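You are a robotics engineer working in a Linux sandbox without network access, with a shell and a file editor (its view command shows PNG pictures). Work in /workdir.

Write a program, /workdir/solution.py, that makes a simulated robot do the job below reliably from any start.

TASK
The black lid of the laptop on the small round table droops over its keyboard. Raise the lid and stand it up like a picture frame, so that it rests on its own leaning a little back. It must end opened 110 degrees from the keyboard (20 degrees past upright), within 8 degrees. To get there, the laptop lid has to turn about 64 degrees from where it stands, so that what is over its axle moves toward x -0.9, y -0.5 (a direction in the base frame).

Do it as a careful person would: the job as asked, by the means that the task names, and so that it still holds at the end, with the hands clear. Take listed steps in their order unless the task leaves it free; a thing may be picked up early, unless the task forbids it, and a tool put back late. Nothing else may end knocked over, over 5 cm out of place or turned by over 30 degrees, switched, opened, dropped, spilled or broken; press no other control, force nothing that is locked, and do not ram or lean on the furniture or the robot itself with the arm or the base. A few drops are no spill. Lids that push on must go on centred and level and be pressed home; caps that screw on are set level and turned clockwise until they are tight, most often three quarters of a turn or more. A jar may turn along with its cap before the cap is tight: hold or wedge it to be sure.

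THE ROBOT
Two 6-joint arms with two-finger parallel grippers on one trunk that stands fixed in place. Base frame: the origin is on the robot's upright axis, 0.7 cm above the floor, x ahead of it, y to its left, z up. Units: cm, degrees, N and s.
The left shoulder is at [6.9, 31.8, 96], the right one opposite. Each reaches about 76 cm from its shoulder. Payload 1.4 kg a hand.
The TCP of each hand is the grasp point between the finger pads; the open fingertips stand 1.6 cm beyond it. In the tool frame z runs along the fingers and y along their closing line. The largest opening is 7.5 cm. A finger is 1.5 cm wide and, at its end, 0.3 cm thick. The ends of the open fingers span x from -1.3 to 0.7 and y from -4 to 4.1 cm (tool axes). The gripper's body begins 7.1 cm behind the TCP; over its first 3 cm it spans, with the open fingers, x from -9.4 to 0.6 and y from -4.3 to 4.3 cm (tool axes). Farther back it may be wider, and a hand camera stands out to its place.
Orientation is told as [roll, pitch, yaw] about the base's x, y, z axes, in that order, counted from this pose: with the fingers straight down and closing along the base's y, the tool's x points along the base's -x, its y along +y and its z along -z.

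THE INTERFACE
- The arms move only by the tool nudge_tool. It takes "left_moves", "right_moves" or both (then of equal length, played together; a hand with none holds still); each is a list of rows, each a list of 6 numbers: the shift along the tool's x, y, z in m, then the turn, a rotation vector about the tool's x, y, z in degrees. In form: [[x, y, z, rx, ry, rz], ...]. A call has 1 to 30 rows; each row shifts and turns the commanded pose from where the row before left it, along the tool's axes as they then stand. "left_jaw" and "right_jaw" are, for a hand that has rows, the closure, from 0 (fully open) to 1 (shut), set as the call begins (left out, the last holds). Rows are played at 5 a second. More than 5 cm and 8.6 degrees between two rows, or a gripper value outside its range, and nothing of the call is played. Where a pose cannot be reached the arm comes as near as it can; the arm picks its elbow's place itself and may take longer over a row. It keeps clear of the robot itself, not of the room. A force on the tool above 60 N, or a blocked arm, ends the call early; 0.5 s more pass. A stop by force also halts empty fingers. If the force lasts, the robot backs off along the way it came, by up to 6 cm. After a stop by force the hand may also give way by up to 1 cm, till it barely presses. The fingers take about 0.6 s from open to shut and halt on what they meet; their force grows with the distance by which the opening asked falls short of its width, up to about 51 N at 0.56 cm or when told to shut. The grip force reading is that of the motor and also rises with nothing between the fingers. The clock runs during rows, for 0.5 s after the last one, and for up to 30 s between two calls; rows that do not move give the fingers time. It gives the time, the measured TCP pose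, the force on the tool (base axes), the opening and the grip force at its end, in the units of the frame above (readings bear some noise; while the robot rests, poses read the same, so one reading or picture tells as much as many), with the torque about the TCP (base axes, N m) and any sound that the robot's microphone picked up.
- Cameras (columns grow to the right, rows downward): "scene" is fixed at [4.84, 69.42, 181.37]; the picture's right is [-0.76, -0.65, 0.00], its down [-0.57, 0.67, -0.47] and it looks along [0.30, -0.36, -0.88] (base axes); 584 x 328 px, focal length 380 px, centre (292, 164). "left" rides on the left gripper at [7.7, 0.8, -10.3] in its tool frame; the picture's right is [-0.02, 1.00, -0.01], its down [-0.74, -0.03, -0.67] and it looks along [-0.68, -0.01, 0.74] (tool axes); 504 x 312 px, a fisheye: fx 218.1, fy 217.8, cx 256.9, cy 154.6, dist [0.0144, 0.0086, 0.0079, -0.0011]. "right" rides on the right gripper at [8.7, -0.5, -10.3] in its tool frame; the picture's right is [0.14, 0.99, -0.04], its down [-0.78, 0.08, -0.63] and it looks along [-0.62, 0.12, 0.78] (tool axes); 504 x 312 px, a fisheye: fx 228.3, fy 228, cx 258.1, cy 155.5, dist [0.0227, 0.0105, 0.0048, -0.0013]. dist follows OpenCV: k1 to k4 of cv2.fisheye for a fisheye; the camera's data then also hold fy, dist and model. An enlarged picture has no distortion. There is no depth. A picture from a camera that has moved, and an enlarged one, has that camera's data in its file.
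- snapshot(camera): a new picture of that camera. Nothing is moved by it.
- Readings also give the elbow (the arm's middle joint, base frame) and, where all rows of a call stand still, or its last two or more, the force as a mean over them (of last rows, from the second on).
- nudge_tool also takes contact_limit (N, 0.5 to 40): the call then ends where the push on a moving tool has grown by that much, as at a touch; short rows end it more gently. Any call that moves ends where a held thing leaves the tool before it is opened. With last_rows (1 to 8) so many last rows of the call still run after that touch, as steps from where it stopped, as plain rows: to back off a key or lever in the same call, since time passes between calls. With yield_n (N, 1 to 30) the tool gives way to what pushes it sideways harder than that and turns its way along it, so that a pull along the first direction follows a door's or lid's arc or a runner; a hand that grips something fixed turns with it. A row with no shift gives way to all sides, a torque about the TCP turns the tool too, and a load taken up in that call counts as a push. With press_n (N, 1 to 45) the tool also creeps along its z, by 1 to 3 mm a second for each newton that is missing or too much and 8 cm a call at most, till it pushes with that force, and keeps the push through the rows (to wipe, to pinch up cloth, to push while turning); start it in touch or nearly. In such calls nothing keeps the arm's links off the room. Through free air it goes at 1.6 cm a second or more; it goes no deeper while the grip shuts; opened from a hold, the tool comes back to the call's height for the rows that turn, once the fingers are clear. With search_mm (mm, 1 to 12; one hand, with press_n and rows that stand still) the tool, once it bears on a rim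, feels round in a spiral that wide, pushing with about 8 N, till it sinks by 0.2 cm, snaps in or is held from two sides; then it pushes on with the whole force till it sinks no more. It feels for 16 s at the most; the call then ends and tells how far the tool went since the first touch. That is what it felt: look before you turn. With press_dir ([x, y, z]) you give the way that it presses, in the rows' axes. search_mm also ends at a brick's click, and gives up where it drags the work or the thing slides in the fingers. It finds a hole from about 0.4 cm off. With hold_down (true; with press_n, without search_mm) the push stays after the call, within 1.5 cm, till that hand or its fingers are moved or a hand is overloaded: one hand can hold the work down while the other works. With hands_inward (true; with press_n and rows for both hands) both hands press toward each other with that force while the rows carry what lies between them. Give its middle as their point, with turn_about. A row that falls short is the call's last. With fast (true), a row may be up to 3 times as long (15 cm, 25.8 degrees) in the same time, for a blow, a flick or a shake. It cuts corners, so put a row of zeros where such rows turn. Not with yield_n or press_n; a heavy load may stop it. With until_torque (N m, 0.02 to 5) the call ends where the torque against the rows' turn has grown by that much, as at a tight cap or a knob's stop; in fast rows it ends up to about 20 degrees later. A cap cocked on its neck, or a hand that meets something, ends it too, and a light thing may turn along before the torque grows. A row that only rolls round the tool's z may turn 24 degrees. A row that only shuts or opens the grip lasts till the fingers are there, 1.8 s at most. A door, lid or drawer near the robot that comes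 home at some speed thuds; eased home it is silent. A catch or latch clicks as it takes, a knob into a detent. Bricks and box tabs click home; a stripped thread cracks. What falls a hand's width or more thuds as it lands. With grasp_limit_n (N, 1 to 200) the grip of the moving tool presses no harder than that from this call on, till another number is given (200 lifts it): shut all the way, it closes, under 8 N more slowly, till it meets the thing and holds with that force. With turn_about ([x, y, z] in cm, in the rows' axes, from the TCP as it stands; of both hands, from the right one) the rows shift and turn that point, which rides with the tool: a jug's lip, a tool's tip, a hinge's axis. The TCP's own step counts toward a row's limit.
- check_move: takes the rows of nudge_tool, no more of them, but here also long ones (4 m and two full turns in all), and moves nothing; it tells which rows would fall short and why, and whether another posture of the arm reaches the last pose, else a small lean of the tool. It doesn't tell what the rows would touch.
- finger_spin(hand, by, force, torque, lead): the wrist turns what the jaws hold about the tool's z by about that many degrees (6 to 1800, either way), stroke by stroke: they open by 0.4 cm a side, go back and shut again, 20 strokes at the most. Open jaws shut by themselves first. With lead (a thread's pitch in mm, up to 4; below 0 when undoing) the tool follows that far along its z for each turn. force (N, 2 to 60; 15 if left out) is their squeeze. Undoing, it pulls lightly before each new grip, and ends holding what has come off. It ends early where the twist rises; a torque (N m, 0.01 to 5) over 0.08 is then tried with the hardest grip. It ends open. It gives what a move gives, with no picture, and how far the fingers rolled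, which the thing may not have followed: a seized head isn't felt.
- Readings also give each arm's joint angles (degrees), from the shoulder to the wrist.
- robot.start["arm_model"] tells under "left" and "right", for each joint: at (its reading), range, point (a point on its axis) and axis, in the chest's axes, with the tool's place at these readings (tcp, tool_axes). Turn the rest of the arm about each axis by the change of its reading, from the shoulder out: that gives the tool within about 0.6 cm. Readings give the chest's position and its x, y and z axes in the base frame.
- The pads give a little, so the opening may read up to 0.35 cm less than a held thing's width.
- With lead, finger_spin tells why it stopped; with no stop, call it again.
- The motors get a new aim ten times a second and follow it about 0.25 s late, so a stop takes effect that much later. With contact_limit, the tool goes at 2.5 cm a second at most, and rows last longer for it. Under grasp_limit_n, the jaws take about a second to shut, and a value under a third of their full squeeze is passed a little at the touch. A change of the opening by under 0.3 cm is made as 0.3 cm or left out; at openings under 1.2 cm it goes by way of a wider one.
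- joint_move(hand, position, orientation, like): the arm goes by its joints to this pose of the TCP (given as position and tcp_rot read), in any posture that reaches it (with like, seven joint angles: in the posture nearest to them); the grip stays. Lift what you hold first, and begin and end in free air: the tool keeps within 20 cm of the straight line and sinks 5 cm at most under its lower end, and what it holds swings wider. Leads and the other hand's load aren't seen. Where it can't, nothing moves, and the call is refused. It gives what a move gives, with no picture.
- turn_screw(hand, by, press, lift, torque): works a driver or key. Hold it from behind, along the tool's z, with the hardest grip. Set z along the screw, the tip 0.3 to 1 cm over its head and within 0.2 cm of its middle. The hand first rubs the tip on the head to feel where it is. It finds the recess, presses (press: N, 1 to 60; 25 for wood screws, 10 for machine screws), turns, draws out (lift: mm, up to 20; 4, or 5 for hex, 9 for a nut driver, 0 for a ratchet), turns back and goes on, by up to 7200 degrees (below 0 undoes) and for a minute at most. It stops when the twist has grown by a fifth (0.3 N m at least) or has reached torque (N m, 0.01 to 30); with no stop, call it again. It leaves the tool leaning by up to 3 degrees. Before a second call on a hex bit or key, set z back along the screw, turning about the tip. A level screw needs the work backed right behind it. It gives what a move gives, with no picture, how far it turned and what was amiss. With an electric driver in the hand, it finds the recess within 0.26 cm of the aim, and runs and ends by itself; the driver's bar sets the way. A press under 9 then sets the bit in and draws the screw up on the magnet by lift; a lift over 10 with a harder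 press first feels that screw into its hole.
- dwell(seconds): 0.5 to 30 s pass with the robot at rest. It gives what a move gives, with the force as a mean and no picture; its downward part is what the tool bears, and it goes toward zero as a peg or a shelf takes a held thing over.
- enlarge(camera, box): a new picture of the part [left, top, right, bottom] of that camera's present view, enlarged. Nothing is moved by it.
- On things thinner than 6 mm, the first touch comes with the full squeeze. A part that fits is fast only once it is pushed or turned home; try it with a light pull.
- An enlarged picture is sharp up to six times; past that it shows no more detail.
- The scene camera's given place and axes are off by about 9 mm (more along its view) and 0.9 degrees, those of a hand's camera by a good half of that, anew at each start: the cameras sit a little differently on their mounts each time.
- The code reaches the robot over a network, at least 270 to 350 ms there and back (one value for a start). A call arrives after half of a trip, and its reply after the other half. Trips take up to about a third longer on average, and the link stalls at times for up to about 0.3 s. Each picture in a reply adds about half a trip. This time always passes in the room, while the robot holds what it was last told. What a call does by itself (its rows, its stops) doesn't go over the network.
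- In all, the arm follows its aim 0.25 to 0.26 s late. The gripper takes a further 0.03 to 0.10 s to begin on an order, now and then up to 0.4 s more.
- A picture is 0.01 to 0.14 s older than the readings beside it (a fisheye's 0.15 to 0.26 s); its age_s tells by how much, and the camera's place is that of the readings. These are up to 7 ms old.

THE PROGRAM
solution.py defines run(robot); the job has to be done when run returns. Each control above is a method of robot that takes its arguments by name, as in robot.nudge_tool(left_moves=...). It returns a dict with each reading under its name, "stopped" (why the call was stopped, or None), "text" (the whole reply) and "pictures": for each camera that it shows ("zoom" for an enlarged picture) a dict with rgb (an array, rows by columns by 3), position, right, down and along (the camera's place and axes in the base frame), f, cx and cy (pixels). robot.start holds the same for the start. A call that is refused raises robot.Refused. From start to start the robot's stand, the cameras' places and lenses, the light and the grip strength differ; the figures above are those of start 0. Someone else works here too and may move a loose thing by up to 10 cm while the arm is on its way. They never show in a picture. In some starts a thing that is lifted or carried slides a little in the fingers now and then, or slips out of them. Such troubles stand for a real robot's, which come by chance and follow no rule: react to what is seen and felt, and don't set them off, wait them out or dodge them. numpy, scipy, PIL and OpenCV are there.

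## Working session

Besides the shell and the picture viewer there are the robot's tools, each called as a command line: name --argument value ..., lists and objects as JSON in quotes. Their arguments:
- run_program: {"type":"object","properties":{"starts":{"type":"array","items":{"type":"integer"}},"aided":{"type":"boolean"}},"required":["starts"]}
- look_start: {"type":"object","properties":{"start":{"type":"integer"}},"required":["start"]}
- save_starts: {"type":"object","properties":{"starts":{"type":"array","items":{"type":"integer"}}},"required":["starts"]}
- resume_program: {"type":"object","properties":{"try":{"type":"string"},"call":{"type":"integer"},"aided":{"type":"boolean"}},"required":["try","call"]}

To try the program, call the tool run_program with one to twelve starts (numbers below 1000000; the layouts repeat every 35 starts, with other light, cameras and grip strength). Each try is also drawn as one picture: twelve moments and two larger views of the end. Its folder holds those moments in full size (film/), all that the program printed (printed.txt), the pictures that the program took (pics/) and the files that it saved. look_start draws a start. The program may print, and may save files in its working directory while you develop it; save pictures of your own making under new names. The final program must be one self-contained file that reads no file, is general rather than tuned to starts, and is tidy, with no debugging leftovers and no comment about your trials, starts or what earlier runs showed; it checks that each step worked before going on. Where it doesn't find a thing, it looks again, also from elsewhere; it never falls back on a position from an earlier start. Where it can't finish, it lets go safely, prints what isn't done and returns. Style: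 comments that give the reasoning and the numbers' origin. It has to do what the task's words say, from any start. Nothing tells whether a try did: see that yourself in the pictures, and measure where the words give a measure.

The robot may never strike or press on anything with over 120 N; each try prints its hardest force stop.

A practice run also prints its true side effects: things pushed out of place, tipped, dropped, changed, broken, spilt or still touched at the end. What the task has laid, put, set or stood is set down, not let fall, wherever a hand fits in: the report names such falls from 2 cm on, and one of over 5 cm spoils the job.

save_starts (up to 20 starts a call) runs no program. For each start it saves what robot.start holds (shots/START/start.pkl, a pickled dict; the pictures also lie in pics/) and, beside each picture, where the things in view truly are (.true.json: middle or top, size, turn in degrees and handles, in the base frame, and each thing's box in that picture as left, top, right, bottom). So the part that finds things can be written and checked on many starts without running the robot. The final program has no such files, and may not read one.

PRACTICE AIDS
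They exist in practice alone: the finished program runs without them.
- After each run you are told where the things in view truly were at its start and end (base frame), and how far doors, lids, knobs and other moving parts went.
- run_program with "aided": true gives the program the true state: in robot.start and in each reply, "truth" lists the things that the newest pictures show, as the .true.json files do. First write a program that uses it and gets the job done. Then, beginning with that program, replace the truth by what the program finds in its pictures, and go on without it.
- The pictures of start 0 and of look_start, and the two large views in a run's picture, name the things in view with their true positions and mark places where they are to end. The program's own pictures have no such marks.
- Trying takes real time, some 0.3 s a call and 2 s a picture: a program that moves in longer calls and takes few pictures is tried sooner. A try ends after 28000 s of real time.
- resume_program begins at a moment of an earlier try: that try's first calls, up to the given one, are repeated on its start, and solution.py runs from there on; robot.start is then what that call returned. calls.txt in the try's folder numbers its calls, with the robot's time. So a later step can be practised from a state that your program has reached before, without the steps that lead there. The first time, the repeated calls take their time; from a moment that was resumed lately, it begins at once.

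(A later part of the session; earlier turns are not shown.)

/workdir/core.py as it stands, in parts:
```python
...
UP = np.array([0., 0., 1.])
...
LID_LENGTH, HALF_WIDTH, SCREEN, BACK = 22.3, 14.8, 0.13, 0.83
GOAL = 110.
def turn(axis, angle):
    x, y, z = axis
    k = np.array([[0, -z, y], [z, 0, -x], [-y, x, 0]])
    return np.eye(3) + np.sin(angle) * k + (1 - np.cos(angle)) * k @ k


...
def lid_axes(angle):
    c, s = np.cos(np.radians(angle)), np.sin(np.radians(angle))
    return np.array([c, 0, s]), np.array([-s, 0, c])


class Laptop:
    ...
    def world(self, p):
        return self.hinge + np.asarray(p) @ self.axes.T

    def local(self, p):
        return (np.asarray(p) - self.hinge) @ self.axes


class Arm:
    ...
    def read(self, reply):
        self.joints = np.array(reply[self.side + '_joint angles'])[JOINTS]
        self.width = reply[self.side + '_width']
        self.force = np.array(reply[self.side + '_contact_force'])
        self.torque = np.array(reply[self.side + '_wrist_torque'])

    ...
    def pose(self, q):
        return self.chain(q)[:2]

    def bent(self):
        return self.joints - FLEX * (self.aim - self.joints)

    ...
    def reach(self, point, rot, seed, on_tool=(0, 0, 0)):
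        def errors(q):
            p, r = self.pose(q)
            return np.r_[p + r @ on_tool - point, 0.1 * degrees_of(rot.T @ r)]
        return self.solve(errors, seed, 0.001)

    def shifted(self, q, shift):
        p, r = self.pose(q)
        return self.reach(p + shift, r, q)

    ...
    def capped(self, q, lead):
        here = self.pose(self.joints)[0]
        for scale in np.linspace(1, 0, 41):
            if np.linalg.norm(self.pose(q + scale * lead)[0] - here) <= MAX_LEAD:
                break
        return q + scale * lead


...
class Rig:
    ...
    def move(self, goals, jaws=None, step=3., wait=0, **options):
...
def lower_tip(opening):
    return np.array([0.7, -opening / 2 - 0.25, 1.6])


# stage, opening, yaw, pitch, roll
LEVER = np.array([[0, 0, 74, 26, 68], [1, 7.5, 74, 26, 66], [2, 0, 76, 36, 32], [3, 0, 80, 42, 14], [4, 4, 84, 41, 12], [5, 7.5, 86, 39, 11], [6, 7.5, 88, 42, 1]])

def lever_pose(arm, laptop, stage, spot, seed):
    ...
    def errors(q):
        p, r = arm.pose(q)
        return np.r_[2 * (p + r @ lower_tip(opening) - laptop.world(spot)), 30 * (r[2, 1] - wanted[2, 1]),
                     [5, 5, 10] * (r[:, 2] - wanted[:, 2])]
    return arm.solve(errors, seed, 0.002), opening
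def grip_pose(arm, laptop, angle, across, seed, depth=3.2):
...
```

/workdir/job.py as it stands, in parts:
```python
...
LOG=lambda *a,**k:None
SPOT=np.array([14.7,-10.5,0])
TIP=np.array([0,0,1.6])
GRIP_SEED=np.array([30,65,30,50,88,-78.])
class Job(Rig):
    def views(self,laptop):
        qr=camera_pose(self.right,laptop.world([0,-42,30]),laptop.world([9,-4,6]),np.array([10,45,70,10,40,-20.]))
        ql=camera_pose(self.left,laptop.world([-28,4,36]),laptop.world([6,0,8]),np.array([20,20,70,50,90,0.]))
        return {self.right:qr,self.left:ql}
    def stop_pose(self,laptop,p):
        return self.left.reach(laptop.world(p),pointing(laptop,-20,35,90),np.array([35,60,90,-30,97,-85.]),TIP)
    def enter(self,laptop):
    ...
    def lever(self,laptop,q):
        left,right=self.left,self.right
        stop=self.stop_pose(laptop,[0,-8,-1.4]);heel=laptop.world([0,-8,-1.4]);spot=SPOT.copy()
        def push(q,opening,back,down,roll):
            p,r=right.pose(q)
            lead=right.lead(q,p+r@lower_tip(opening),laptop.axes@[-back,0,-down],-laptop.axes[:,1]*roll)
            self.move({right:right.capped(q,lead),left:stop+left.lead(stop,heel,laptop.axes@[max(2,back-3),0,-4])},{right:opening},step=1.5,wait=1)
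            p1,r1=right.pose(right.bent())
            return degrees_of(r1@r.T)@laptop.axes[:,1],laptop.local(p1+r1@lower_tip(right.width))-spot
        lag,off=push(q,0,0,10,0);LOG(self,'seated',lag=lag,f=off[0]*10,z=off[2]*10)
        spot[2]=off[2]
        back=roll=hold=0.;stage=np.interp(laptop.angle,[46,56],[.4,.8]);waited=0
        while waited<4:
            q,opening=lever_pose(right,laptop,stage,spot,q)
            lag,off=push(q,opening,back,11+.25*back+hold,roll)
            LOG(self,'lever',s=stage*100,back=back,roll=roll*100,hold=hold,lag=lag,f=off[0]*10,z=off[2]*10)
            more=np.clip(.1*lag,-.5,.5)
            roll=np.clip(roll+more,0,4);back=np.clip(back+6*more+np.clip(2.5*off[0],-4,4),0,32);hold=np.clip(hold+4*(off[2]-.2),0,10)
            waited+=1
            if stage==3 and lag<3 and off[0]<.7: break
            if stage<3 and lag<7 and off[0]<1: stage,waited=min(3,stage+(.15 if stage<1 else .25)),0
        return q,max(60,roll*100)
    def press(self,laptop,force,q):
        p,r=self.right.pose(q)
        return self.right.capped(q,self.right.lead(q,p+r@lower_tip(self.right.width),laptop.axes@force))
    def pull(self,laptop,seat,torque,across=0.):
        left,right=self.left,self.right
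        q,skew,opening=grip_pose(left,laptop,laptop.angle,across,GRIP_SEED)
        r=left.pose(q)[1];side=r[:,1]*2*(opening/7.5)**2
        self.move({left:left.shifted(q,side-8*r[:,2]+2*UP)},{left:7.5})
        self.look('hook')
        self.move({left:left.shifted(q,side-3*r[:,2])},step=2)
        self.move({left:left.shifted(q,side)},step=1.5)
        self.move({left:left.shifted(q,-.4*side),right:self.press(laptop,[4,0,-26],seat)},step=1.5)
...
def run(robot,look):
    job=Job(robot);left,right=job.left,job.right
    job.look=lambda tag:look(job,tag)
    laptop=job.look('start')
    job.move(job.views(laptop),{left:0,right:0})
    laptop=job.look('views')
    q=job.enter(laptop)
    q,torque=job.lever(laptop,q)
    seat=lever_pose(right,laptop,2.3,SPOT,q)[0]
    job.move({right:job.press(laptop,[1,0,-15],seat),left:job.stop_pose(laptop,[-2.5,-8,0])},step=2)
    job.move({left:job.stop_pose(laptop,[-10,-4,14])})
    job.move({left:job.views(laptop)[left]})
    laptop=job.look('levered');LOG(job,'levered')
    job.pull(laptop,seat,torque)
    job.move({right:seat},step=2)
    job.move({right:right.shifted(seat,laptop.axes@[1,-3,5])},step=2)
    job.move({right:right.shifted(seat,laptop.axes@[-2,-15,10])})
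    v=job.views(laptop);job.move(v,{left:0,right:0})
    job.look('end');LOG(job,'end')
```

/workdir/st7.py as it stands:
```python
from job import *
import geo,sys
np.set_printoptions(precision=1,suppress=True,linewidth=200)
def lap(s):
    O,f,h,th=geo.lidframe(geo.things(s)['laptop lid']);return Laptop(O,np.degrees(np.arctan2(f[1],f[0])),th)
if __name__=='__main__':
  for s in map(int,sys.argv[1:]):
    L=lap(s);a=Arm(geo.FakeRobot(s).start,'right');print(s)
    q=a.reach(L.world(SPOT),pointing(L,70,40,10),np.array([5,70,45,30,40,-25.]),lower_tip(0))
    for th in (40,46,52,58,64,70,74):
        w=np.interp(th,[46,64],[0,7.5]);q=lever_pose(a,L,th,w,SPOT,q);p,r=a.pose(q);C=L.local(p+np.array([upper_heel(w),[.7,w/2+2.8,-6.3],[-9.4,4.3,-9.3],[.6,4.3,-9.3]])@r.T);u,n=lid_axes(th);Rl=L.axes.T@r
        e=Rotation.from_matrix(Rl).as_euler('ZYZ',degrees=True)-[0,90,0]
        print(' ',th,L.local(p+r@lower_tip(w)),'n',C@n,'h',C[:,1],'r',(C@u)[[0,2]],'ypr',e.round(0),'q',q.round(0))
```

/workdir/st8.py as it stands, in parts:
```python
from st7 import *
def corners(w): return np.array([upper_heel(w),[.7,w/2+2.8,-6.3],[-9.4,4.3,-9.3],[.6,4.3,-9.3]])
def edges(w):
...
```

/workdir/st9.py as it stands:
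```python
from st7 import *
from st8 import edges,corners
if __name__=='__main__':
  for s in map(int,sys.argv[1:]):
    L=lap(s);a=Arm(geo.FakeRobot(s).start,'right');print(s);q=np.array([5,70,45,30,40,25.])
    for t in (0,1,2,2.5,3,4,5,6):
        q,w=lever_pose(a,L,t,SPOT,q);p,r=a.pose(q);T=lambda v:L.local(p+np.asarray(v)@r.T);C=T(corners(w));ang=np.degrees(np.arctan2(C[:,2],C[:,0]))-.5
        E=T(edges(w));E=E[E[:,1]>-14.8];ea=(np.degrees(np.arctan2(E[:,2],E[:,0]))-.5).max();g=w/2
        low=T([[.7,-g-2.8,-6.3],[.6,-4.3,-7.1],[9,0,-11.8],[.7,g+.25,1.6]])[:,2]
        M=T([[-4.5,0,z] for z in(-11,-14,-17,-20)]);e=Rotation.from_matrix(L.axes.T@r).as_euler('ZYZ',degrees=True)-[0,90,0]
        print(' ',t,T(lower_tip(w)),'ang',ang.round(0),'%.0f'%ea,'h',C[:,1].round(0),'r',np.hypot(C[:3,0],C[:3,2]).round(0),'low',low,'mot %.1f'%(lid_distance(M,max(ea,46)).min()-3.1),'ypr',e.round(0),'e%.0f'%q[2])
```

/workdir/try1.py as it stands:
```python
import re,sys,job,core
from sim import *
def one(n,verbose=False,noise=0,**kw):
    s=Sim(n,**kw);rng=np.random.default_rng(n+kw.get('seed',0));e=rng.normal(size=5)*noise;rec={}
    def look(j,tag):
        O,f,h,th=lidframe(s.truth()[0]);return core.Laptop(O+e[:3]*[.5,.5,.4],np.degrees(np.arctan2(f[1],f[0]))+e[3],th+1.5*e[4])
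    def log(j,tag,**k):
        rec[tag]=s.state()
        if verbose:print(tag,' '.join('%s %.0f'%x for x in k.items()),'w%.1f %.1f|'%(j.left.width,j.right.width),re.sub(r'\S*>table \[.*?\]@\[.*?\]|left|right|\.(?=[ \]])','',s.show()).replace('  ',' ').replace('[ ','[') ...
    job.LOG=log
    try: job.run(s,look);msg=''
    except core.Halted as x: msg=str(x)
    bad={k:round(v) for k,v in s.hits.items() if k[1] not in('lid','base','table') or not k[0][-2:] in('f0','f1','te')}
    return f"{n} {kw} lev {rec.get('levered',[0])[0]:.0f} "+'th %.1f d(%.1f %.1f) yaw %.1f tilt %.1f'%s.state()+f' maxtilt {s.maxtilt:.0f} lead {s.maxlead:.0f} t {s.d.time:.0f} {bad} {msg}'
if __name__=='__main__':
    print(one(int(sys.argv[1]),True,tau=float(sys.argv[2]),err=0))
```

```bash
cd /workdir && sed -i 's/\[upper_heel(w),/[[-9.4,w\/2+2.8,-6.3],/' st8.py && cat >> st7.py <<'EOF'
def lid_distance(points, angle):
    beyond = np.c_[-HALF_WIDTH - points[:, 1], SCREEN - points @ lid_axes(angle)[1]]
    return np.linalg.norm(np.maximum(beyond, 0), axis=1) + np.minimum(beyond.max(axis=1), 0)
EOF
python st9.py 3 8 33 | sed 's/  */ /g; s/\. / /g; s/\.]/]/g'
```

```text
3
 0 [ 14.7 -10.5 0 ] ang [23 26 30 38] 21 h [-17 -16 -19 -18] r [23 13 24] low [1.3 0.5 3.3 0.4] mot 6.6 ypr [74 26 68] e57
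 1 [ 14.7 -10.5 -0 ] ang [39 51 38 49] 51 h [-13 -12 -17 -16] r [25 16 24] low [1.4 3.6 6.1 6.6] mot 4.1 ypr [74 26 66] e62
 2 [ 14.7 -10.5 -0 ] ang [36 28 44 42] 44 h [-12 -15 -13 -17] r [22 12 22] low [3.5 3.4 2.3 0.2] mot 1.9 ypr [76 36 32] e51
 2.5 [ 14.7 -10.5 -0 ] ang [39 28 47 42] 47 h [-10 -15 -12 -17] r [21 12 21] low [4.2 4.3 2.6 0.2] mot 1.0 ypr [78 39 23] e46
 3 [ 14.7 -10.5 -0 ] ang [42 28 50 41] 50 h [ -9 -15 -11 -17] r [19 12 20] low [4.8 5.2 3 0.1] mot 0.9 ypr [80 42 14] e41
 4 [ 14.7 -10.5 0 ] ang [53 40 56 47] 56 h [ -9 -15 -11 -17] r [17 10 19] low [4.8 5.5 3 0.7] mot 1.1 ypr [84 41 12] e49
 5 [ 14.7 -10.5 0 ] ang [65 58 61 53] 65 h [ -9 -15 -11 -17] r [16 8 18] low [4.6 5.5 2.7 1.2] mot 2.4 ypr [86 39 11] e59
 6 [ 14.7 -10.5 -0 ] ang [71 53 66 50] 71 h [ -9 -16 -11 -18] r [14 7 16] low [5.3 5.9 2.9 0.1] mot 3.1 ypr [88 42 1] e59
8
 0 [ 14.7 -10.5 0 ] ang [23 26 30 38] 21 h [-17 -16 -19 -18] r [23 13 24] low [1.3 0.5 3.3 0.4] mot 6.6 ypr [74 26 68] e24
 1 [ 14.7 -10.5 -0 ] ang [39 51 38 49] 51 h [-13 -12 -17 -16] r [25 16 24] low [1.4 3.6 6.1 6.6] mot 4.1 ypr [74 26 66] e40
 2 [ 14.7 -10.5 -0 ] ang [36 28 44 43] 44 h [-12 -15 -13 -17] r [21 12 22] low [3.5 3.4 2.2 0.2] mot 1.8 ypr [74 36 32] e24
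 2.5 [ 14.7 -10.5 -0 ] ang [39 29 47 43] 47 h [-10 -15 -12 -16] r [21 12 21] low [4.1 4.2 2.4 0.2] mot 0.9 ypr [74 38 23] e24
 3 [ 14.7 -10.5 -0 ] ang [42 28 51 43] 51 h [ -9 -15 -11 -17] r [19 12 20] low [4.7 5.1 2.8 0.1] mot 0.6 ypr [74 41 14] e24
 4 [ 14.7 -10.5 -0 ] ang [53 41 56 48] 56 h [ -8 -14 -11 -17] r [17 9 19] low [4.7 5.4 2.9 0.7] mot 0.9 ypr [82 41 12] e24
 5 [ 14.7 -10.5 0 ] ang [65 58 61 53] 65 h [ -9 -15 -11 -17] r [16 8 18] low [4.6 5.5 2.7 1.2] mot 2.4 ypr [86 39 11] e35
 6 [ 14.7 -10.5 -0 ] ang [71 53 66 50] 71 h [ -9 -16 -11 -18] r [14 7 16] low [5.3 5.9 2.9 0.1] mot 3.1 ypr [88 42 1] e36
33
 0 [ 14.6 -10.5 0 ] ang [25 28 33 42] 22 h [-18 -15 -20 -17] r [22 12 22] low [1.2 0.3 2.7 0.4] mot 5.6 ypr [61 24 66] e24
 1 [ 14.6 -10.5 0 ] ang [41 52 41 53] 52 h [-14 -12 -17 -15] r [24 15 23] low [1.1 3.3 5.3 6.6] mot 3.6 ypr [65 24 64] e24
 2 [ 14.6 -10.5 0 ] ang [38 30 47 47] 47 h [-13 -14 -14 -15] r [21 11 21] low [3.1 3 1.2 0.2] mot 1.4 ypr [60 32 30] e24
 2.5 [ 14.6 -10.5 0 ] ang [41 30 50 47] 50 h [-11 -14 -13 -15] r [20 11 20] low [3.7 3.8 1.3 0.2] mot 0.7 ypr [59 34 21] e24
 3 [ 14.6 -10.5 0 ] ang [43 30 53 47] 53 h [-10 -14 -11 -15] r [19 10 19] low [4.2 4.5 1.4 0.1] mot 0.2 ypr [59 36 13] e24
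 4 [ 14.6 -10.5 -0 ] ang [53 43 58 53] 58 h [ -8 -13 -11 -15] r [17 8 18] low [4.3 4.9 1.7 0.7] mot 0.1 ypr [66 36 11] e24
 5 [ 14.6 -10.5 -0 ] ang [65 62 63 59] 65 h [ -7 -13 -11 -16] r [16 7 18] low [4.3 5.1 1.8 1.2] mot 0.9 ypr [73 36 10] e24
 6 [ 14.6 -10.5 -0 ] ang [70 60 67 58] 70 h [ -7 -13 -10 -16] r [14 6 16] low [4.9 5.5 2 0.1] mot 1.4 ypr [74 39 1] e24
```

```bash
cd /workdir && sed -i 's/\[3, 0, 80, 42, 14\], \[4, 4, 84, 41, 12\]/[3, 0, 82, 39, 13], [4, 4, 85, 39, 12]/' core.py && python - <<'EOF'
s=open('/workdir/job.py').read()
s=s.replace("SPOT=np.array([14.7,-10.5,0])","SPOT=np.array([14.7,-11,0])")
a=s.index("        lag,off=push(q,0,0,10,0)");b=s.index("    def press(")
s=s[:a]+'''        lag,off=push(q,0,0,10,0);LOG(self,'seated',lag=lag,f=off[0]*10,z=off[2]*10)
        spot[2]=off[2]
        if laptop.angle<54:
            push(q,0,3,16,0)
            for stage in (.6,.8,1):
                q,opening=lever_pose(right,laptop,stage,spot,q);lag,off=push(q,opening,5*stage,17,.4*stage);LOG(self,'jack',lag=lag,f=off[0]*10,z=off[2]*10)
            q,opening=lever_pose(right,laptop,0,spot,q);push(q,opening,0,4,0)
        stage=2.
        q,opening=lever_pose(right,laptop,stage,spot+[0,0,.7],q);push(q,opening,0,0,0)
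        roll=extra=hold=0.;waited=0;slid=0
        while waited<5:
            q,opening=lever_pose(right,laptop,stage,spot,q)
            back=np.clip(2+6.5*roll+extra,0,32)
            lag,off=push(q,opening,back,14+hold,roll)
            LOG(self,'lever',s=stage*100,back=back,roll=roll*100,hold=hold,lag=lag,f=off[0]*10,z=off[2]*10)
            roll=np.clip(roll+np.clip(.11*lag,-.5,.6),0,4.2)
            extra=np.clip(.8*extra+4*(off[0]-slid)+.8*off[0],-6,7);slid=off[0]
            hold=np.clip(hold+4*(off[2]-.1),roll,10)
            waited+=1
            if stage==6 and lag<2: break
            if stage<6 and lag<6: stage,waited=min(6,stage+.334),0
        return q,max(60,roll*100)
'''+s[b:]
s=s.replace("laptop,2.3,SPOT,q)","laptop,5,SPOT,q)")
open('/workdir/job.py','w').write(s)
EOF
python try1.py 33 3 | cut -c1-210 | sed 's/  */ /g'
```

```text
inserted w-0.0 0.0| th 45.7 d(0.0 0.0) yaw -0.0 tilt 0.0 
seated lag 1 f -2 z -0 w-0.0 -0.0| th 45.7 d(-0.0 0.0) yaw 0.0 tilt 0.0 f1>base [1 2 -11]@[14 -12 -0]
jack lag 0 f -2 z -0 w-0.0 4.4| th 45.7 d(-0.0 0.0) yaw -0.1 tilt 0.0 f1>base [-1 1 -18]@[14 -12 -0]
jack lag 0 f -3 z -0 w-0.0 5.8| th 47.4 d(-0.0 0.0) yaw -0.1 tilt 0.0 f0>base [1 -0 -0]@[0 -8 -1] f0>lid [-7 3 10]@[9 -14 10] f1>base [3 -1 -27]@[14 -12 -0]
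jack lag 1 f -3 z -0 w-0.0 7.3| th 51.7 d(-0.0 0.0) yaw -0.2 tilt 0.0 f0>base [3 -0 -1]@[0 -8 -1] f0>lid [-8 3 9]@[9 -13 12] f1>base [2 -2 -26]@[14 -12 -0]
lever s 200 back 2 roll 0 hold 0 lag 1 f -2 z -0 w-0.0 -0.0| th 51.7 d(-0.0 -0.0) yaw -0.2 tilt 0.0 f0>base [5 -0 -1]@[0 -8 -1] f1>base [-1 1 -14]@[15 -12 -0]
lever s 233 back 2 roll 12 hold 0 lag 2 f -2 z -0 w-0.0 -0.0| th 51.7 d(-0.0 -0.0) yaw -0.3 tilt 0.0 f0>base [6 -0 -1]@[0 -8 -1] f1>base [-2 1 -12]@[14 -12 -0]
lever s 267 back 3 roll 33 hold 0 lag 1 f -3 z -0 w-0.0 -0.0| th 51.7 d(-0.0 -0.0) yaw -0.3 tilt 0.0 f0>base [5 -0 -1]@[0 -8 -1] f1>base [-2 1 -12]@[14 -12 -0]
lever s 300 back 4 roll 48 hold 0 lag 3 f -3 z -0 w-0.0 -0.0| th 51.7 d(-0.0 -0.0) yaw -0.3 tilt 0.0 f0>base [6 -1 -1]@[0 -8 -1] plate>lid [-8 2 4]@[12 -13 15] f1>base [0 -1 -16]@[14 -12 -0]
lever s 334 back 6 roll 82 hold 1 lag 4 f -2 z -0 w-0.0 1.3| th 52.5 d(-0.0 -0.0) yaw -0.3 tilt 0.0 f0>base [9 -1 -3]@[0 -8 -1] plate>lid [-15 2 6]@[12 -13 15] f1>base [3 -2 -21]@[14 -12 -0]
lever s 367 back 9 roll 127 hold 1 lag 3 f -2 z -0 w-0.0 2.6| th 54.2 d(-0.1 -0.0) yaw -0.3 tilt 0.0 f0>base [12 -1 -3]@[0 -8 -1] plate>lid [-17 2 6]@[11 -13 15] f1>base [2 -2 -21]@[14 -12 -0]
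lever s 400 back 12 roll 166 hold 2 lag 3 f -2 z -0 w-0.0 4.0| th 56.1 d(-0.1 -0.0) yaw -0.4 tilt 0.0 f0>base [15 -1 -3]@[0 -8 -1] plate>lid [-17 3 5]@[10 -13 16] f1>base [1 -2 -21]@[15 -12 -0]
lever s 434 back 14 roll 196 hold 2 lag 2 f -2 z -0 w-0.0 5.2| th 57.8 d(-0.1 -0.0) yaw -0.4 tilt 0.0 f0>base [17 -1 -4]@[-0 -8 -1] plate>lid [-17 3 5]@[10 -13 16] f1>base [1 -2 -21]@[15 -12 -0]
lever s 467 back 16 roll 221 hold 2 lag 2 f -1 z -0 w-0.0 6.3| th 59.5 d(-0.1 -0.0) yaw -0.4 tilt 0.0 f0>base [19 -1 -4]@[-0 -8 -1] plate>lid [-18 3 5]@[9 -13 16] f1>base [0 -2 -21]@[15 -12 -0]
lever s 501 back 17 roll 242 hold 2 lag 2 f -1 z -0 w-0.0 7.3| th 62.4 d(-0.1 -0.0) yaw -0.4 tilt 0.0 f0>base [20 -1 -4]@[-0 -8 -1] f0>lid [-19 5 5]@[7 -9 15] f1>base [2 -4 -22]@[15 -12 -0]
lever s 534 back 19 roll 265 hold 3 lag 2 f -1 z -0 w-0.0 7.3| th 63.7 d(-0.1 -0.1) yaw -0.4 tilt 0.0 f0>base [21 -1 -3]@[-0 -8 -1] f0>lid [-21 3 4]@[7 -9 14] f1>base [2 -3 -21]@[15 -12 -0]
lever s 567 back 20 roll 289 hold 3 lag 2 f -1 z -0 w-0.0 7.3| th 65.3 d(-0.1 -0.1) yaw -0.4 tilt 0.0 f0>base [21 -1 -2]@[-0 -8 -1] f0>lid [-22 2 3]@[6 -9 14] f1>base [3 -2 -20]@[15 -12 -0]
lever s 600 back 22 roll 311 hold 3 lag 2 f -1 z -0 w-0.0 7.3| th 66.9 d(-0.1 -0.1) yaw -0.5 tilt 0.0 f0>base [20 -0 -1]@[-0 -8 -1] f0>lid [-23 2 2]@[5 -8 13] f1>base [3 -1 -20]@[15 -12 -0]
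levered w0.0 7.5| th 66.9 d(-0.0 -0.0) yaw -0.3 tilt 0.0 f1>base [1 1 -15]@[15 -12 -0]
straddle skew 64 w 7 est 67 w7.5 7.5| th 66.9 d(-0.0 0.0) yaw -0.2 tilt 0.0 f0>lid [-8 1 -0]@[9 1 21] f1>lid [7 -0 -2]@[5 1 14] f1>base [4 1 -24]@[15 -12 -0]
pull plan 67 tau 199 est 71 skew 64 w 7 w5.8 7.5| th 70.6 d(-0.0 0.0) yaw -0.2 tilt 0.0 f0>lid [-44 1 -9]@[7 1 21] f1>lid [40 -1 -1]@[5 1 15] f1>base [4 1 -24]@[15 -12 -0]
pull plan 71 tau 159 est 71 skew 59 w 7 w5.7 7.5| th 71.1 d(-0.0 0.0) yaw -0.2 tilt 0.0 f0>lid [-45 -2 -9]@[7 2 21] f1>lid [38 2 -1]@[4 1 15] f1>base [4 1 -25]@[15 -12 -0]
pull plan 75 tau 155 est 74 skew 53 w 5 w5.1 7.5| th 73.6 d(0.0 0.0) yaw -0.1 tilt 0.0 f0>lid [-44 -1 -10]@[6 1 21] f1>lid [37 1 1]@[4 1 16] f1>base [5 1 -26]@[15 -12 -0]
pull plan 79 tau 165 est 77 skew 48 w 5 w4.5 7.5| th 76.5 d(0.0 0.0) yaw -0.1 tilt 0.0 f0>lid [-43 -1 -11]@[5 1 22] f1>lid [35 2 3]@[3 1 17] f1>base [5 2 -26]@[15 -12 -0]
pull plan 83 tau 188 est 80 skew 42 w 4 w3.9 7.5| th 79.5 d(0.0 0.0) yaw -0.1 tilt 0.0 f0>lid [-41 -1 -12]@[4 1 22] f1>lid [33 2 5]@[2 1 17] f1>base [4 1 -25]@[15 -12 -0]
pull plan 87 tau 221 est 82 skew 36 w 3 w3.5 7.5| th 82.5 d(0.0 0.0) yaw -0.1 tilt 0.0 f0>lid [-39 -2 -14]@[3 1 22] f1>lid [31 3 8]@[2 1 18] f1>base [5 2 -27]@[15 -12 -0]
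pull plan 91 tau 265 est 85 skew 30 w 3 w3.1 7.5| th 85.2 d(-0.1 0.1) yaw 0.2 tilt 0.0 f0>lid [-38 -3 -16]@[2 1 22] f1>lid [29 3 10]@[1 1 18] f1>base [4 1 -25]@[15 -12 -0]
pull plan 91 tau 315 est 86 skew 30 w 3 w3.1 7.5| th 85.5 d(-0.1 0.1) yaw 0.2 tilt 0.0 f0>lid [-38 -2 -16]@[2 1 22] f1>lid [29 3 11]@[1 1 18] f1>base [4 1 -25]@[15 -12 -0]
pull plan 91 tau 365 est 86 skew 30 w 3 w3.0 7.5| th 85.9 d(-0.1 0.1) yaw 0.2 tilt 0.0 f0>lid [-38 -2 -16]@[1 1 22] f1>lid [28 2 11]@[0 2 18] f1>base [4 1 -26]@[15 -12 -0]
pull plan 95 tau 414 est 89 skew 23 w 2 w2.7 7.5| th 88.4 d(-0.3 0.2) yaw 1.0 tilt 0.0 f0>lid [-36 -3 -18]@[0 1 22] f1>lid [27 3 13]@[-1 2 18] f1>base [3 0 -24]@[15 -11 -0]
pull plan 95 tau 464 est 90 skew 23 w 2 w2.7 7.5| th 88.7 d(-0.3 0.2) yaw 1.0 tilt 0.0 f0>lid [-36 -3 -18]@[0 1 22] f1>lid [27 2 13]@[-1 2 19] f1>base [3 0 -24]@[15 -11 -0]
pull plan 95 tau 480 est 90 skew 23 w 2 w2.7 7.5| th 88.8 d(-0.3 0.2) yaw 1.1 tilt 0.0 f0>lid [-36 -2 -18]@[0 1 22] f1>lid [27 1 14]@[-1 2 19] f1>base [3 0 -24]@[15 -11 -0]
pull plan 95 tau 480 est 90 skew 23 w 2 w2.6 7.5| th 89.0 d(-0.3 0.2) yaw 1.1 tilt 0.0 f0>lid [-36 -1 -19]@[-0 1 22] f1>lid [27 1 14]@[-1 2 19] f1>base [3 0 -24]@[15 -11 -0]
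relaxed est 90 w2.6 7.5| th 89.0 d(-0.3 0.2) yaw 1.1 tilt 0.0 f0>lid [-32 1 -18]@[-0 1 22] f1>lid [29 -1 15]@[-1 2 19] f1>base [3 0 -24]@[15 -11 -0]
off w7.5 7.5| th 89.0 d(-0.3 0.2) yaw 1.1 tilt 0.0 f1>base [3 0 -24]@[15 -11 -0]
end w-0.0 0.0| th 89.0 d(-0.3 0.2) yaw 1.1 tilt 0.0 
33 {'tau': 3.0, 'err': 0} lev 67 th 89.0 d(-0.3 0.2) yaw 1.1 tilt 0.0 maxtilt 0 lead 20 t 80 {('rightcam', 'table'): 6} 
```

```bash
cd /workdir && python - <<'EOF'
s=open('core.py').read()
s=s.replace("[5, 5, 10] * (r[:, 2] - wanted[:, 2])]","[5, 5, 10] * (r[:, 2] - wanted[:, 2]), 3 * max(0, 2.4 - (r @ ([9, 0, -11.8] - lower_tip(opening)))[2])]")
open('core.py','w').write(s)
s=open('job.py').read()
a=s.index("    def pull(self")
s=s[:a]+'''    def pull(self,laptop,target,seat,torque,across=0.):
        left,right=self.left,self.right
        q,skew,opening=grip_pose(left,laptop,laptop.angle,across,GRIP_SEED)
        p,r=left.pose(q);side=r[:,1]*2*(opening/7.5)**2
        self.move({left:left.shifted(q,side-8*r[:,2]+2*UP)},{left:7.5})
        self.look('hook')
        self.move({left:left.shifted(q,side-3*r[:,2])},step=2)
        self.move({left:left.shifted(q,side)},step=1.5)
        self.move({left:left.shifted(q,-.2*side),right:self.press(laptop,[3,0,-25],seat)},step=1.5)
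        def seen():
            p,r=left.pose(left.bent());tip=laptop.local(p+r@[0,-left.width/2,1.6])
            return np.degrees(np.arctan2(tip[2],tip[0])-BACK/np.hypot(tip[0],tip[2]))
        LOG(self,'straddle',skew=skew,w=opening,est=seen())
        plan=reached=laptop.angle;stuck=0;way=np.sign(target-plan);torque*=.5
        for k in range(30):
            if k and way*(plan-reached)<5: plan+=np.clip(target-plan,-4,4)
            along,normal=lid_axes(plan);swing=turn(-laptop.axes[:,1],np.radians(plan-laptop.angle))
            q=left.reach(laptop.hinge+swing@(p-laptop.hinge),swing@r,q)
            lead=left.lead(q,laptop.world(LID_LENGTH*along+[0,across,0]),laptop.axes@(way*.55*torque/LID_LENGTH*normal-5*along),-way*laptop.axes[:,1]*.45*torque/100)
            self.move({left:left.capped(q,lead)},{left:0},step=1.5,wait=1 if k else 4,grasp_limit_n=35)
            before,reached=reached,seen()
            LOG(self,'pull',plan=plan,tau=torque,est=reached)
            if left.width<.25: break
            stuck=stuck+1 if way*(reached-before)<.5 and torque>=480 else 0
            if way*(target-reached)<1 or stuck>=2: break
            torque=np.clip(torque+np.clip(15*way*(plan-reached),-40,60),0,480)
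        q=left.bent()
        self.move({left:q},step=2,wait=1);LOG(self,'relaxed',est=seen())
        r=left.pose(q)[1];side=r[:,1]*2*(left.width/7.5)**2
        self.move({left:q,right:self.press(laptop,[0,0,-12],seat)},{left:7.5},wait=1)
        self.move({left:left.shifted(q,-7*r[:,2]+side)},step=2);LOG(self,'off')
        return torque
def run(robot,look):
    job=Job(robot);left,right=job.left,job.right
    job.look=lambda tag:look(job,tag)
    laptop=job.look('start')
    job.move(job.views(laptop),{left:0,right:0})
    laptop=job.look('views')
    q=job.enter(laptop)
    q,torque=job.lever(laptop,q)
    seat=lever_pose(right,laptop,4.7,SPOT,q)[0]
    job.move({right:job.press(laptop,[1,0,-14],seat),left:job.stop_pose(laptop,[-2.5,-8,0])},step=2)
    job.move({left:job.stop_pose(laptop,[-10,-4,14])})
    for k in range(5):
        job.move({left:job.views(laptop)[left]})
        laptop=job.look('between');LOG(job,'levered' if k==0 else 'pulled')
        if abs(laptop.angle-GOAL)<3.5: break
        torque=job.pull(laptop,GOAL if laptop.angle>84 else max(laptop.angle+20,min(90,laptop.angle+25)),seat,torque)
    job.move({right:seat},step=2)
    job.move({right:right.shifted(seat,laptop.axes@[1,-3,5])},step=2)
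    job.move({right:right.shifted(seat,laptop.axes@[-2,-15,10])})
    v=job.views(laptop);job.move(v,{left:0,right:0})
    job.look('end');LOG(job,'end')
'''
open('job.py','w').write(s)
EOF
python try1.py 8 3 | cut -c1-210 | sed 's/  */ /g' | tail -n +15
```

```text
lever s 501 back 16 roll 220 hold 2 lag 2 f 0 z -0 w-0.0 7.4| th 62.6 d(-0.1 -0.1) yaw -0.4 tilt 0.0 f0>base [16 -1 -2]@[-0 -8 -1] f0>lid [-20 2 3]@[7 -10 15] f1>base [2 -2 -20]@[15 -12 -0]
lever s 534 back 18 roll 247 hold 2 lag 2 f 0 z -0 w-0.0 7.4| th 64.4 d(-0.1 -0.1) yaw -0.4 tilt 0.0 f0>base [14 0 0]@[-0 -8 -1] f0>lid [-21 1 3]@[6 -10 14] f1>base [2 -1 -20]@[15 -12 -0]
lever s 567 back 20 roll 272 hold 3 lag 2 f 0 z -0 w-0.0 7.3| th 66.3 d(-0.1 -0.1) yaw -0.4 tilt 0.0 f0>base [15 0 0]@[-0 -8 -1] f0>lid [-22 -0 2]@[6 -10 14] f1>base [2 0 -20]@[15 -12 -0]
lever s 600 back 21 roll 293 hold 3 lag 2 f 0 z -0 w-0.0 7.3| th 68.2 d(-0.1 -0.1) yaw -0.4 tilt 0.0 f0>base [17 0 -0]@[-0 -8 -1] f0>lid [-23 -1 2]@[5 -10 13] f1>base [3 1 -20]@[15 -12 -0]
levered w0.0 7.5| th 68.2 d(-0.1 -0.0) yaw -0.4 tilt 0.0 f1>base [2 1 -15]@[15 -12 -0]
straddle skew 69 w 7 est 69 w7.5 7.5| th 68.1 d(-0.0 -0.0) yaw -0.4 tilt 0.0 f0>lid [-0 -0 -0]@[8 1 21] f1>lid [1 -0 -1]@[5 1 14] f1>base [3 1 -26]@[15 -12 -0]
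pull plan 68 tau 156 est 72 w5.7 7.5| th 71.5 d(-0.0 -0.0) yaw -0.4 tilt 0.0 f0>lid [-47 1 -10]@[7 1 21] f1>lid [44 -1 -0]@[4 1 16] f1>base [3 1 -25]@[15 -12 -0]
pull plan 72 tau 116 est 74 w5.7 7.5| th 73.3 d(-0.0 -0.0) yaw -0.4 tilt 0.0 f0>lid [-49 0 -12]@[6 2 21] f1>lid [45 -0 1]@[4 1 16] f1>base [3 1 -25]@[15 -12 -0]
pull plan 76 tau 92 est 76 w4.8 7.5| th 75.4 d(-0.0 -0.0) yaw -0.4 tilt 0.0 f0>lid [-48 -1 -14]@[6 2 22] f1>lid [47 -0 3]@[4 1 17] f1>base [3 1 -25]@[15 -12 -0]
pull plan 80 tau 99 est 78 w0.0 7.5| th 74.9 d(0.0 0.0) yaw -0.4 tilt 0.0 f1>base [3 0 -25]@[15 -12 -0]
relaxed est 78 w0.0 7.5| th 74.9 d(0.0 0.0) yaw -0.4 tilt 0.0 f1>base [3 0 -25]@[15 -12 -0]
off w7.5 7.5| th 74.9 d(0.3 0.1) yaw -0.9 tilt 0.0 f1>base [1 1 -12]@[15 -12 -0]
pulled w7.5 7.5| th 74.9 d(0.3 0.1) yaw -0.9 tilt 0.0 f1>base [1 1 -12]@[15 -12 -0]
straddle skew 60 w 7 est 75 w7.5 7.5| th 74.9 d(0.3 0.1) yaw -1.0 tilt 0.0 f0>lid [-3 1 -1]@[6 0 22] f1>lid [3 -0 -0]@[3 1 14] f1>base [3 0 -25]@[15 -12 -0]
pull plan 75 tau 49 est 79 w5.8 7.5| th 78.8 d(0.3 0.1) yaw -0.9 tilt 0.0 f0>lid [-40 2 -16]@[5 1 22] f1>lid [37 -1 5]@[3 1 15] f1>base [3 0 -25]@[15 -12 -0]
pull plan 79 tau 9 est 82 w5.8 7.5| th 82.1 d(0.3 0.1) yaw -0.9 tilt 0.0 f0>lid [-38 3 -19]@[3 1 22] f1>lid [37 -2 7]@[2 1 16] f1>base [3 0 -25]@[15 -12 -0]
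pull plan 83 tau 0 est 86 w5.8 7.5| th 85.7 d(0.3 0.1) yaw -0.9 tilt 0.0 f0>lid [-39 2 -20]@[2 1 22] f1>lid [39 -1 6]@[1 1 16] f1>base [3 0 -25]@[15 -12 -0]
pull plan 87 tau 0 est 90 w5.8 7.5| th 89.3 d(0.3 0.1) yaw -0.9 tilt 0.0 f0>lid [-40 0 -21]@[0 1 22] f1>lid [41 -0 7]@[-0 1 16] f1>base [3 0 -25]@[15 -12 -0]
pull plan 91 tau 0 est 93 w5.8 7.5| th 93.0 d(0.3 0.1) yaw -0.9 tilt 0.0 f0>lid [-41 -1 -22]@[-1 2 22] f1>lid [44 0 7]@[-1 1 16] f1>base [3 0 -25]@[15 -12 -0]
pull plan 95 tau 0 est 97 w5.8 7.5| th 96.8 d(0.3 0.1) yaw -0.9 tilt 0.0 f0>lid [-43 -2 -23]@[-2 2 22] f1>lid [48 0 6]@[-2 1 15] f1>base [3 0 -25]@[15 -12 -0]
relaxed est 98 w5.3 7.5| th 98.0 d(0.3 0.1) yaw -0.8 tilt 0.0 f0>lid [-35 1 -24]@[-3 1 22] f1>lid [34 -1 17]@[-3 1 16] f1>base [3 0 -25]@[15 -12 -0]
off w7.5 7.5| th 98.2 d(0.3 0.1) yaw -0.8 tilt 0.0 f1>base [1 1 -12]@[15 -12 -0]
pulled w7.5 7.5| th 98.2 d(0.3 0.1) yaw -0.8 tilt 0.0 f1>base [1 1 -12]@[15 -12 -0]
straddle skew 25 w 2 est 107 w7.5 7.5| th 98.2 d(0.3 0.1) yaw -0.8 tilt 0.0 f1>base [3 0 -25]@[15 -12 -0]
pull plan 98 tau 0 est 98 w2.4 7.5| th 98.1 d(0.4 0.1) yaw -0.8 tilt 0.0 f0>lid [-28 4 -26]@[-3 1 22] f1>lid [25 -3 19]@[-3 1 18] f1>base [3 0 -25]@[15 -12 -0]
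pull plan 102 tau 0 est 102 w2.4 7.5| th 101.5 d(0.4 0.1) yaw -0.8 tilt 0.0 f0>lid [-30 3 -24]@[-4 1 22] f1>lid [27 -1 17]@[-4 1 18] f1>base [3 0 -25]@[15 -12 -0]
pull plan 106 tau 10 est 105 w2.4 7.5| th 105.1 d(0.4 0.1) yaw -0.8 tilt 0.0 f0>lid [-29 3 -25]@[-6 1 21] f1>lid [26 -1 18]@[-5 1 17] f1>base [3 0 -25]@[15 -12 -0]
pull plan 110 tau 25 est 109 w2.4 7.5| th 108.7 d(0.4 0.1) yaw -0.8 tilt 0.0 f0>lid [-28 2 -26]@[-7 1 21] f1>lid [25 -0 19]@[-6 1 17] f1>base [3 0 -25]@[15 -12 -0]
pull plan 110 tau 43 est 109 w2.4 7.5| th 108.8 d(0.3 0.1) yaw -0.8 tilt 0.0 f0>lid [-27 1 -27]@[-7 1 21] f1>lid [24 1 20]@[-6 1 17] f1>base [3 0 -25]@[15 -12 -0]
pull plan 110 tau 60 est 109 w2.4 7.5| th 108.8 d(0.3 0.1) yaw -0.8 tilt 0.0 f0>lid [-27 0 -27]@[-7 1 21] f1>lid [25 1 20]@[-6 1 17] f1>base [3 0 -25]@[15 -12 -0]
pull plan 110 tau 77 est 109 w2.4 7.5| th 108.9 d(0.3 0.1) yaw -0.8 tilt 0.0 f0>lid [-27 0 -27]@[-7 1 21] f1>lid [25 1 20]@[-6 1 17] f1>base [3 0 -25]@[15 -12 -0]
pull plan 110 tau 92 est 109 w2.4 7.5| th 109.0 d(0.3 0.1) yaw -0.8 tilt 0.0 f0>lid [-27 0 -27]@[-7 1 21] f1>lid [25 1 20]@[-6 1 17] f1>base [3 0 -25]@[15 -12 -0]
relaxed est 109 w2.4 7.5| th 109.0 d(0.3 0.1) yaw -0.8 tilt 0.0 f0>lid [-25 1 -28]@[-7 1 21] f1>lid [22 -1 25]@[-6 1 17] f1>base [3 0 -25]@[15 -12 -0]
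off w7.5 7.5| th 109.0 d(0.3 0.1) yaw -0.8 tilt 0.0 f1>base [1 1 -12]@[15 -12 -0]
pulled w7.5 7.5| th 109.0 d(0.3 0.1) yaw -0.8 tilt 0.0 f1>base [1 1 -12]@[15 -12 -0]
end w-0.0 0.0| th 109.0 d(0.3 0.1) yaw -0.8 tilt 0.0 
8 {'tau': 3.0, 'err': 0} lev 68 th 109.0 d(0.3 0.1) yaw -0.8 tilt 0.0 maxtilt 0 lead 17 t 118 {} 
```

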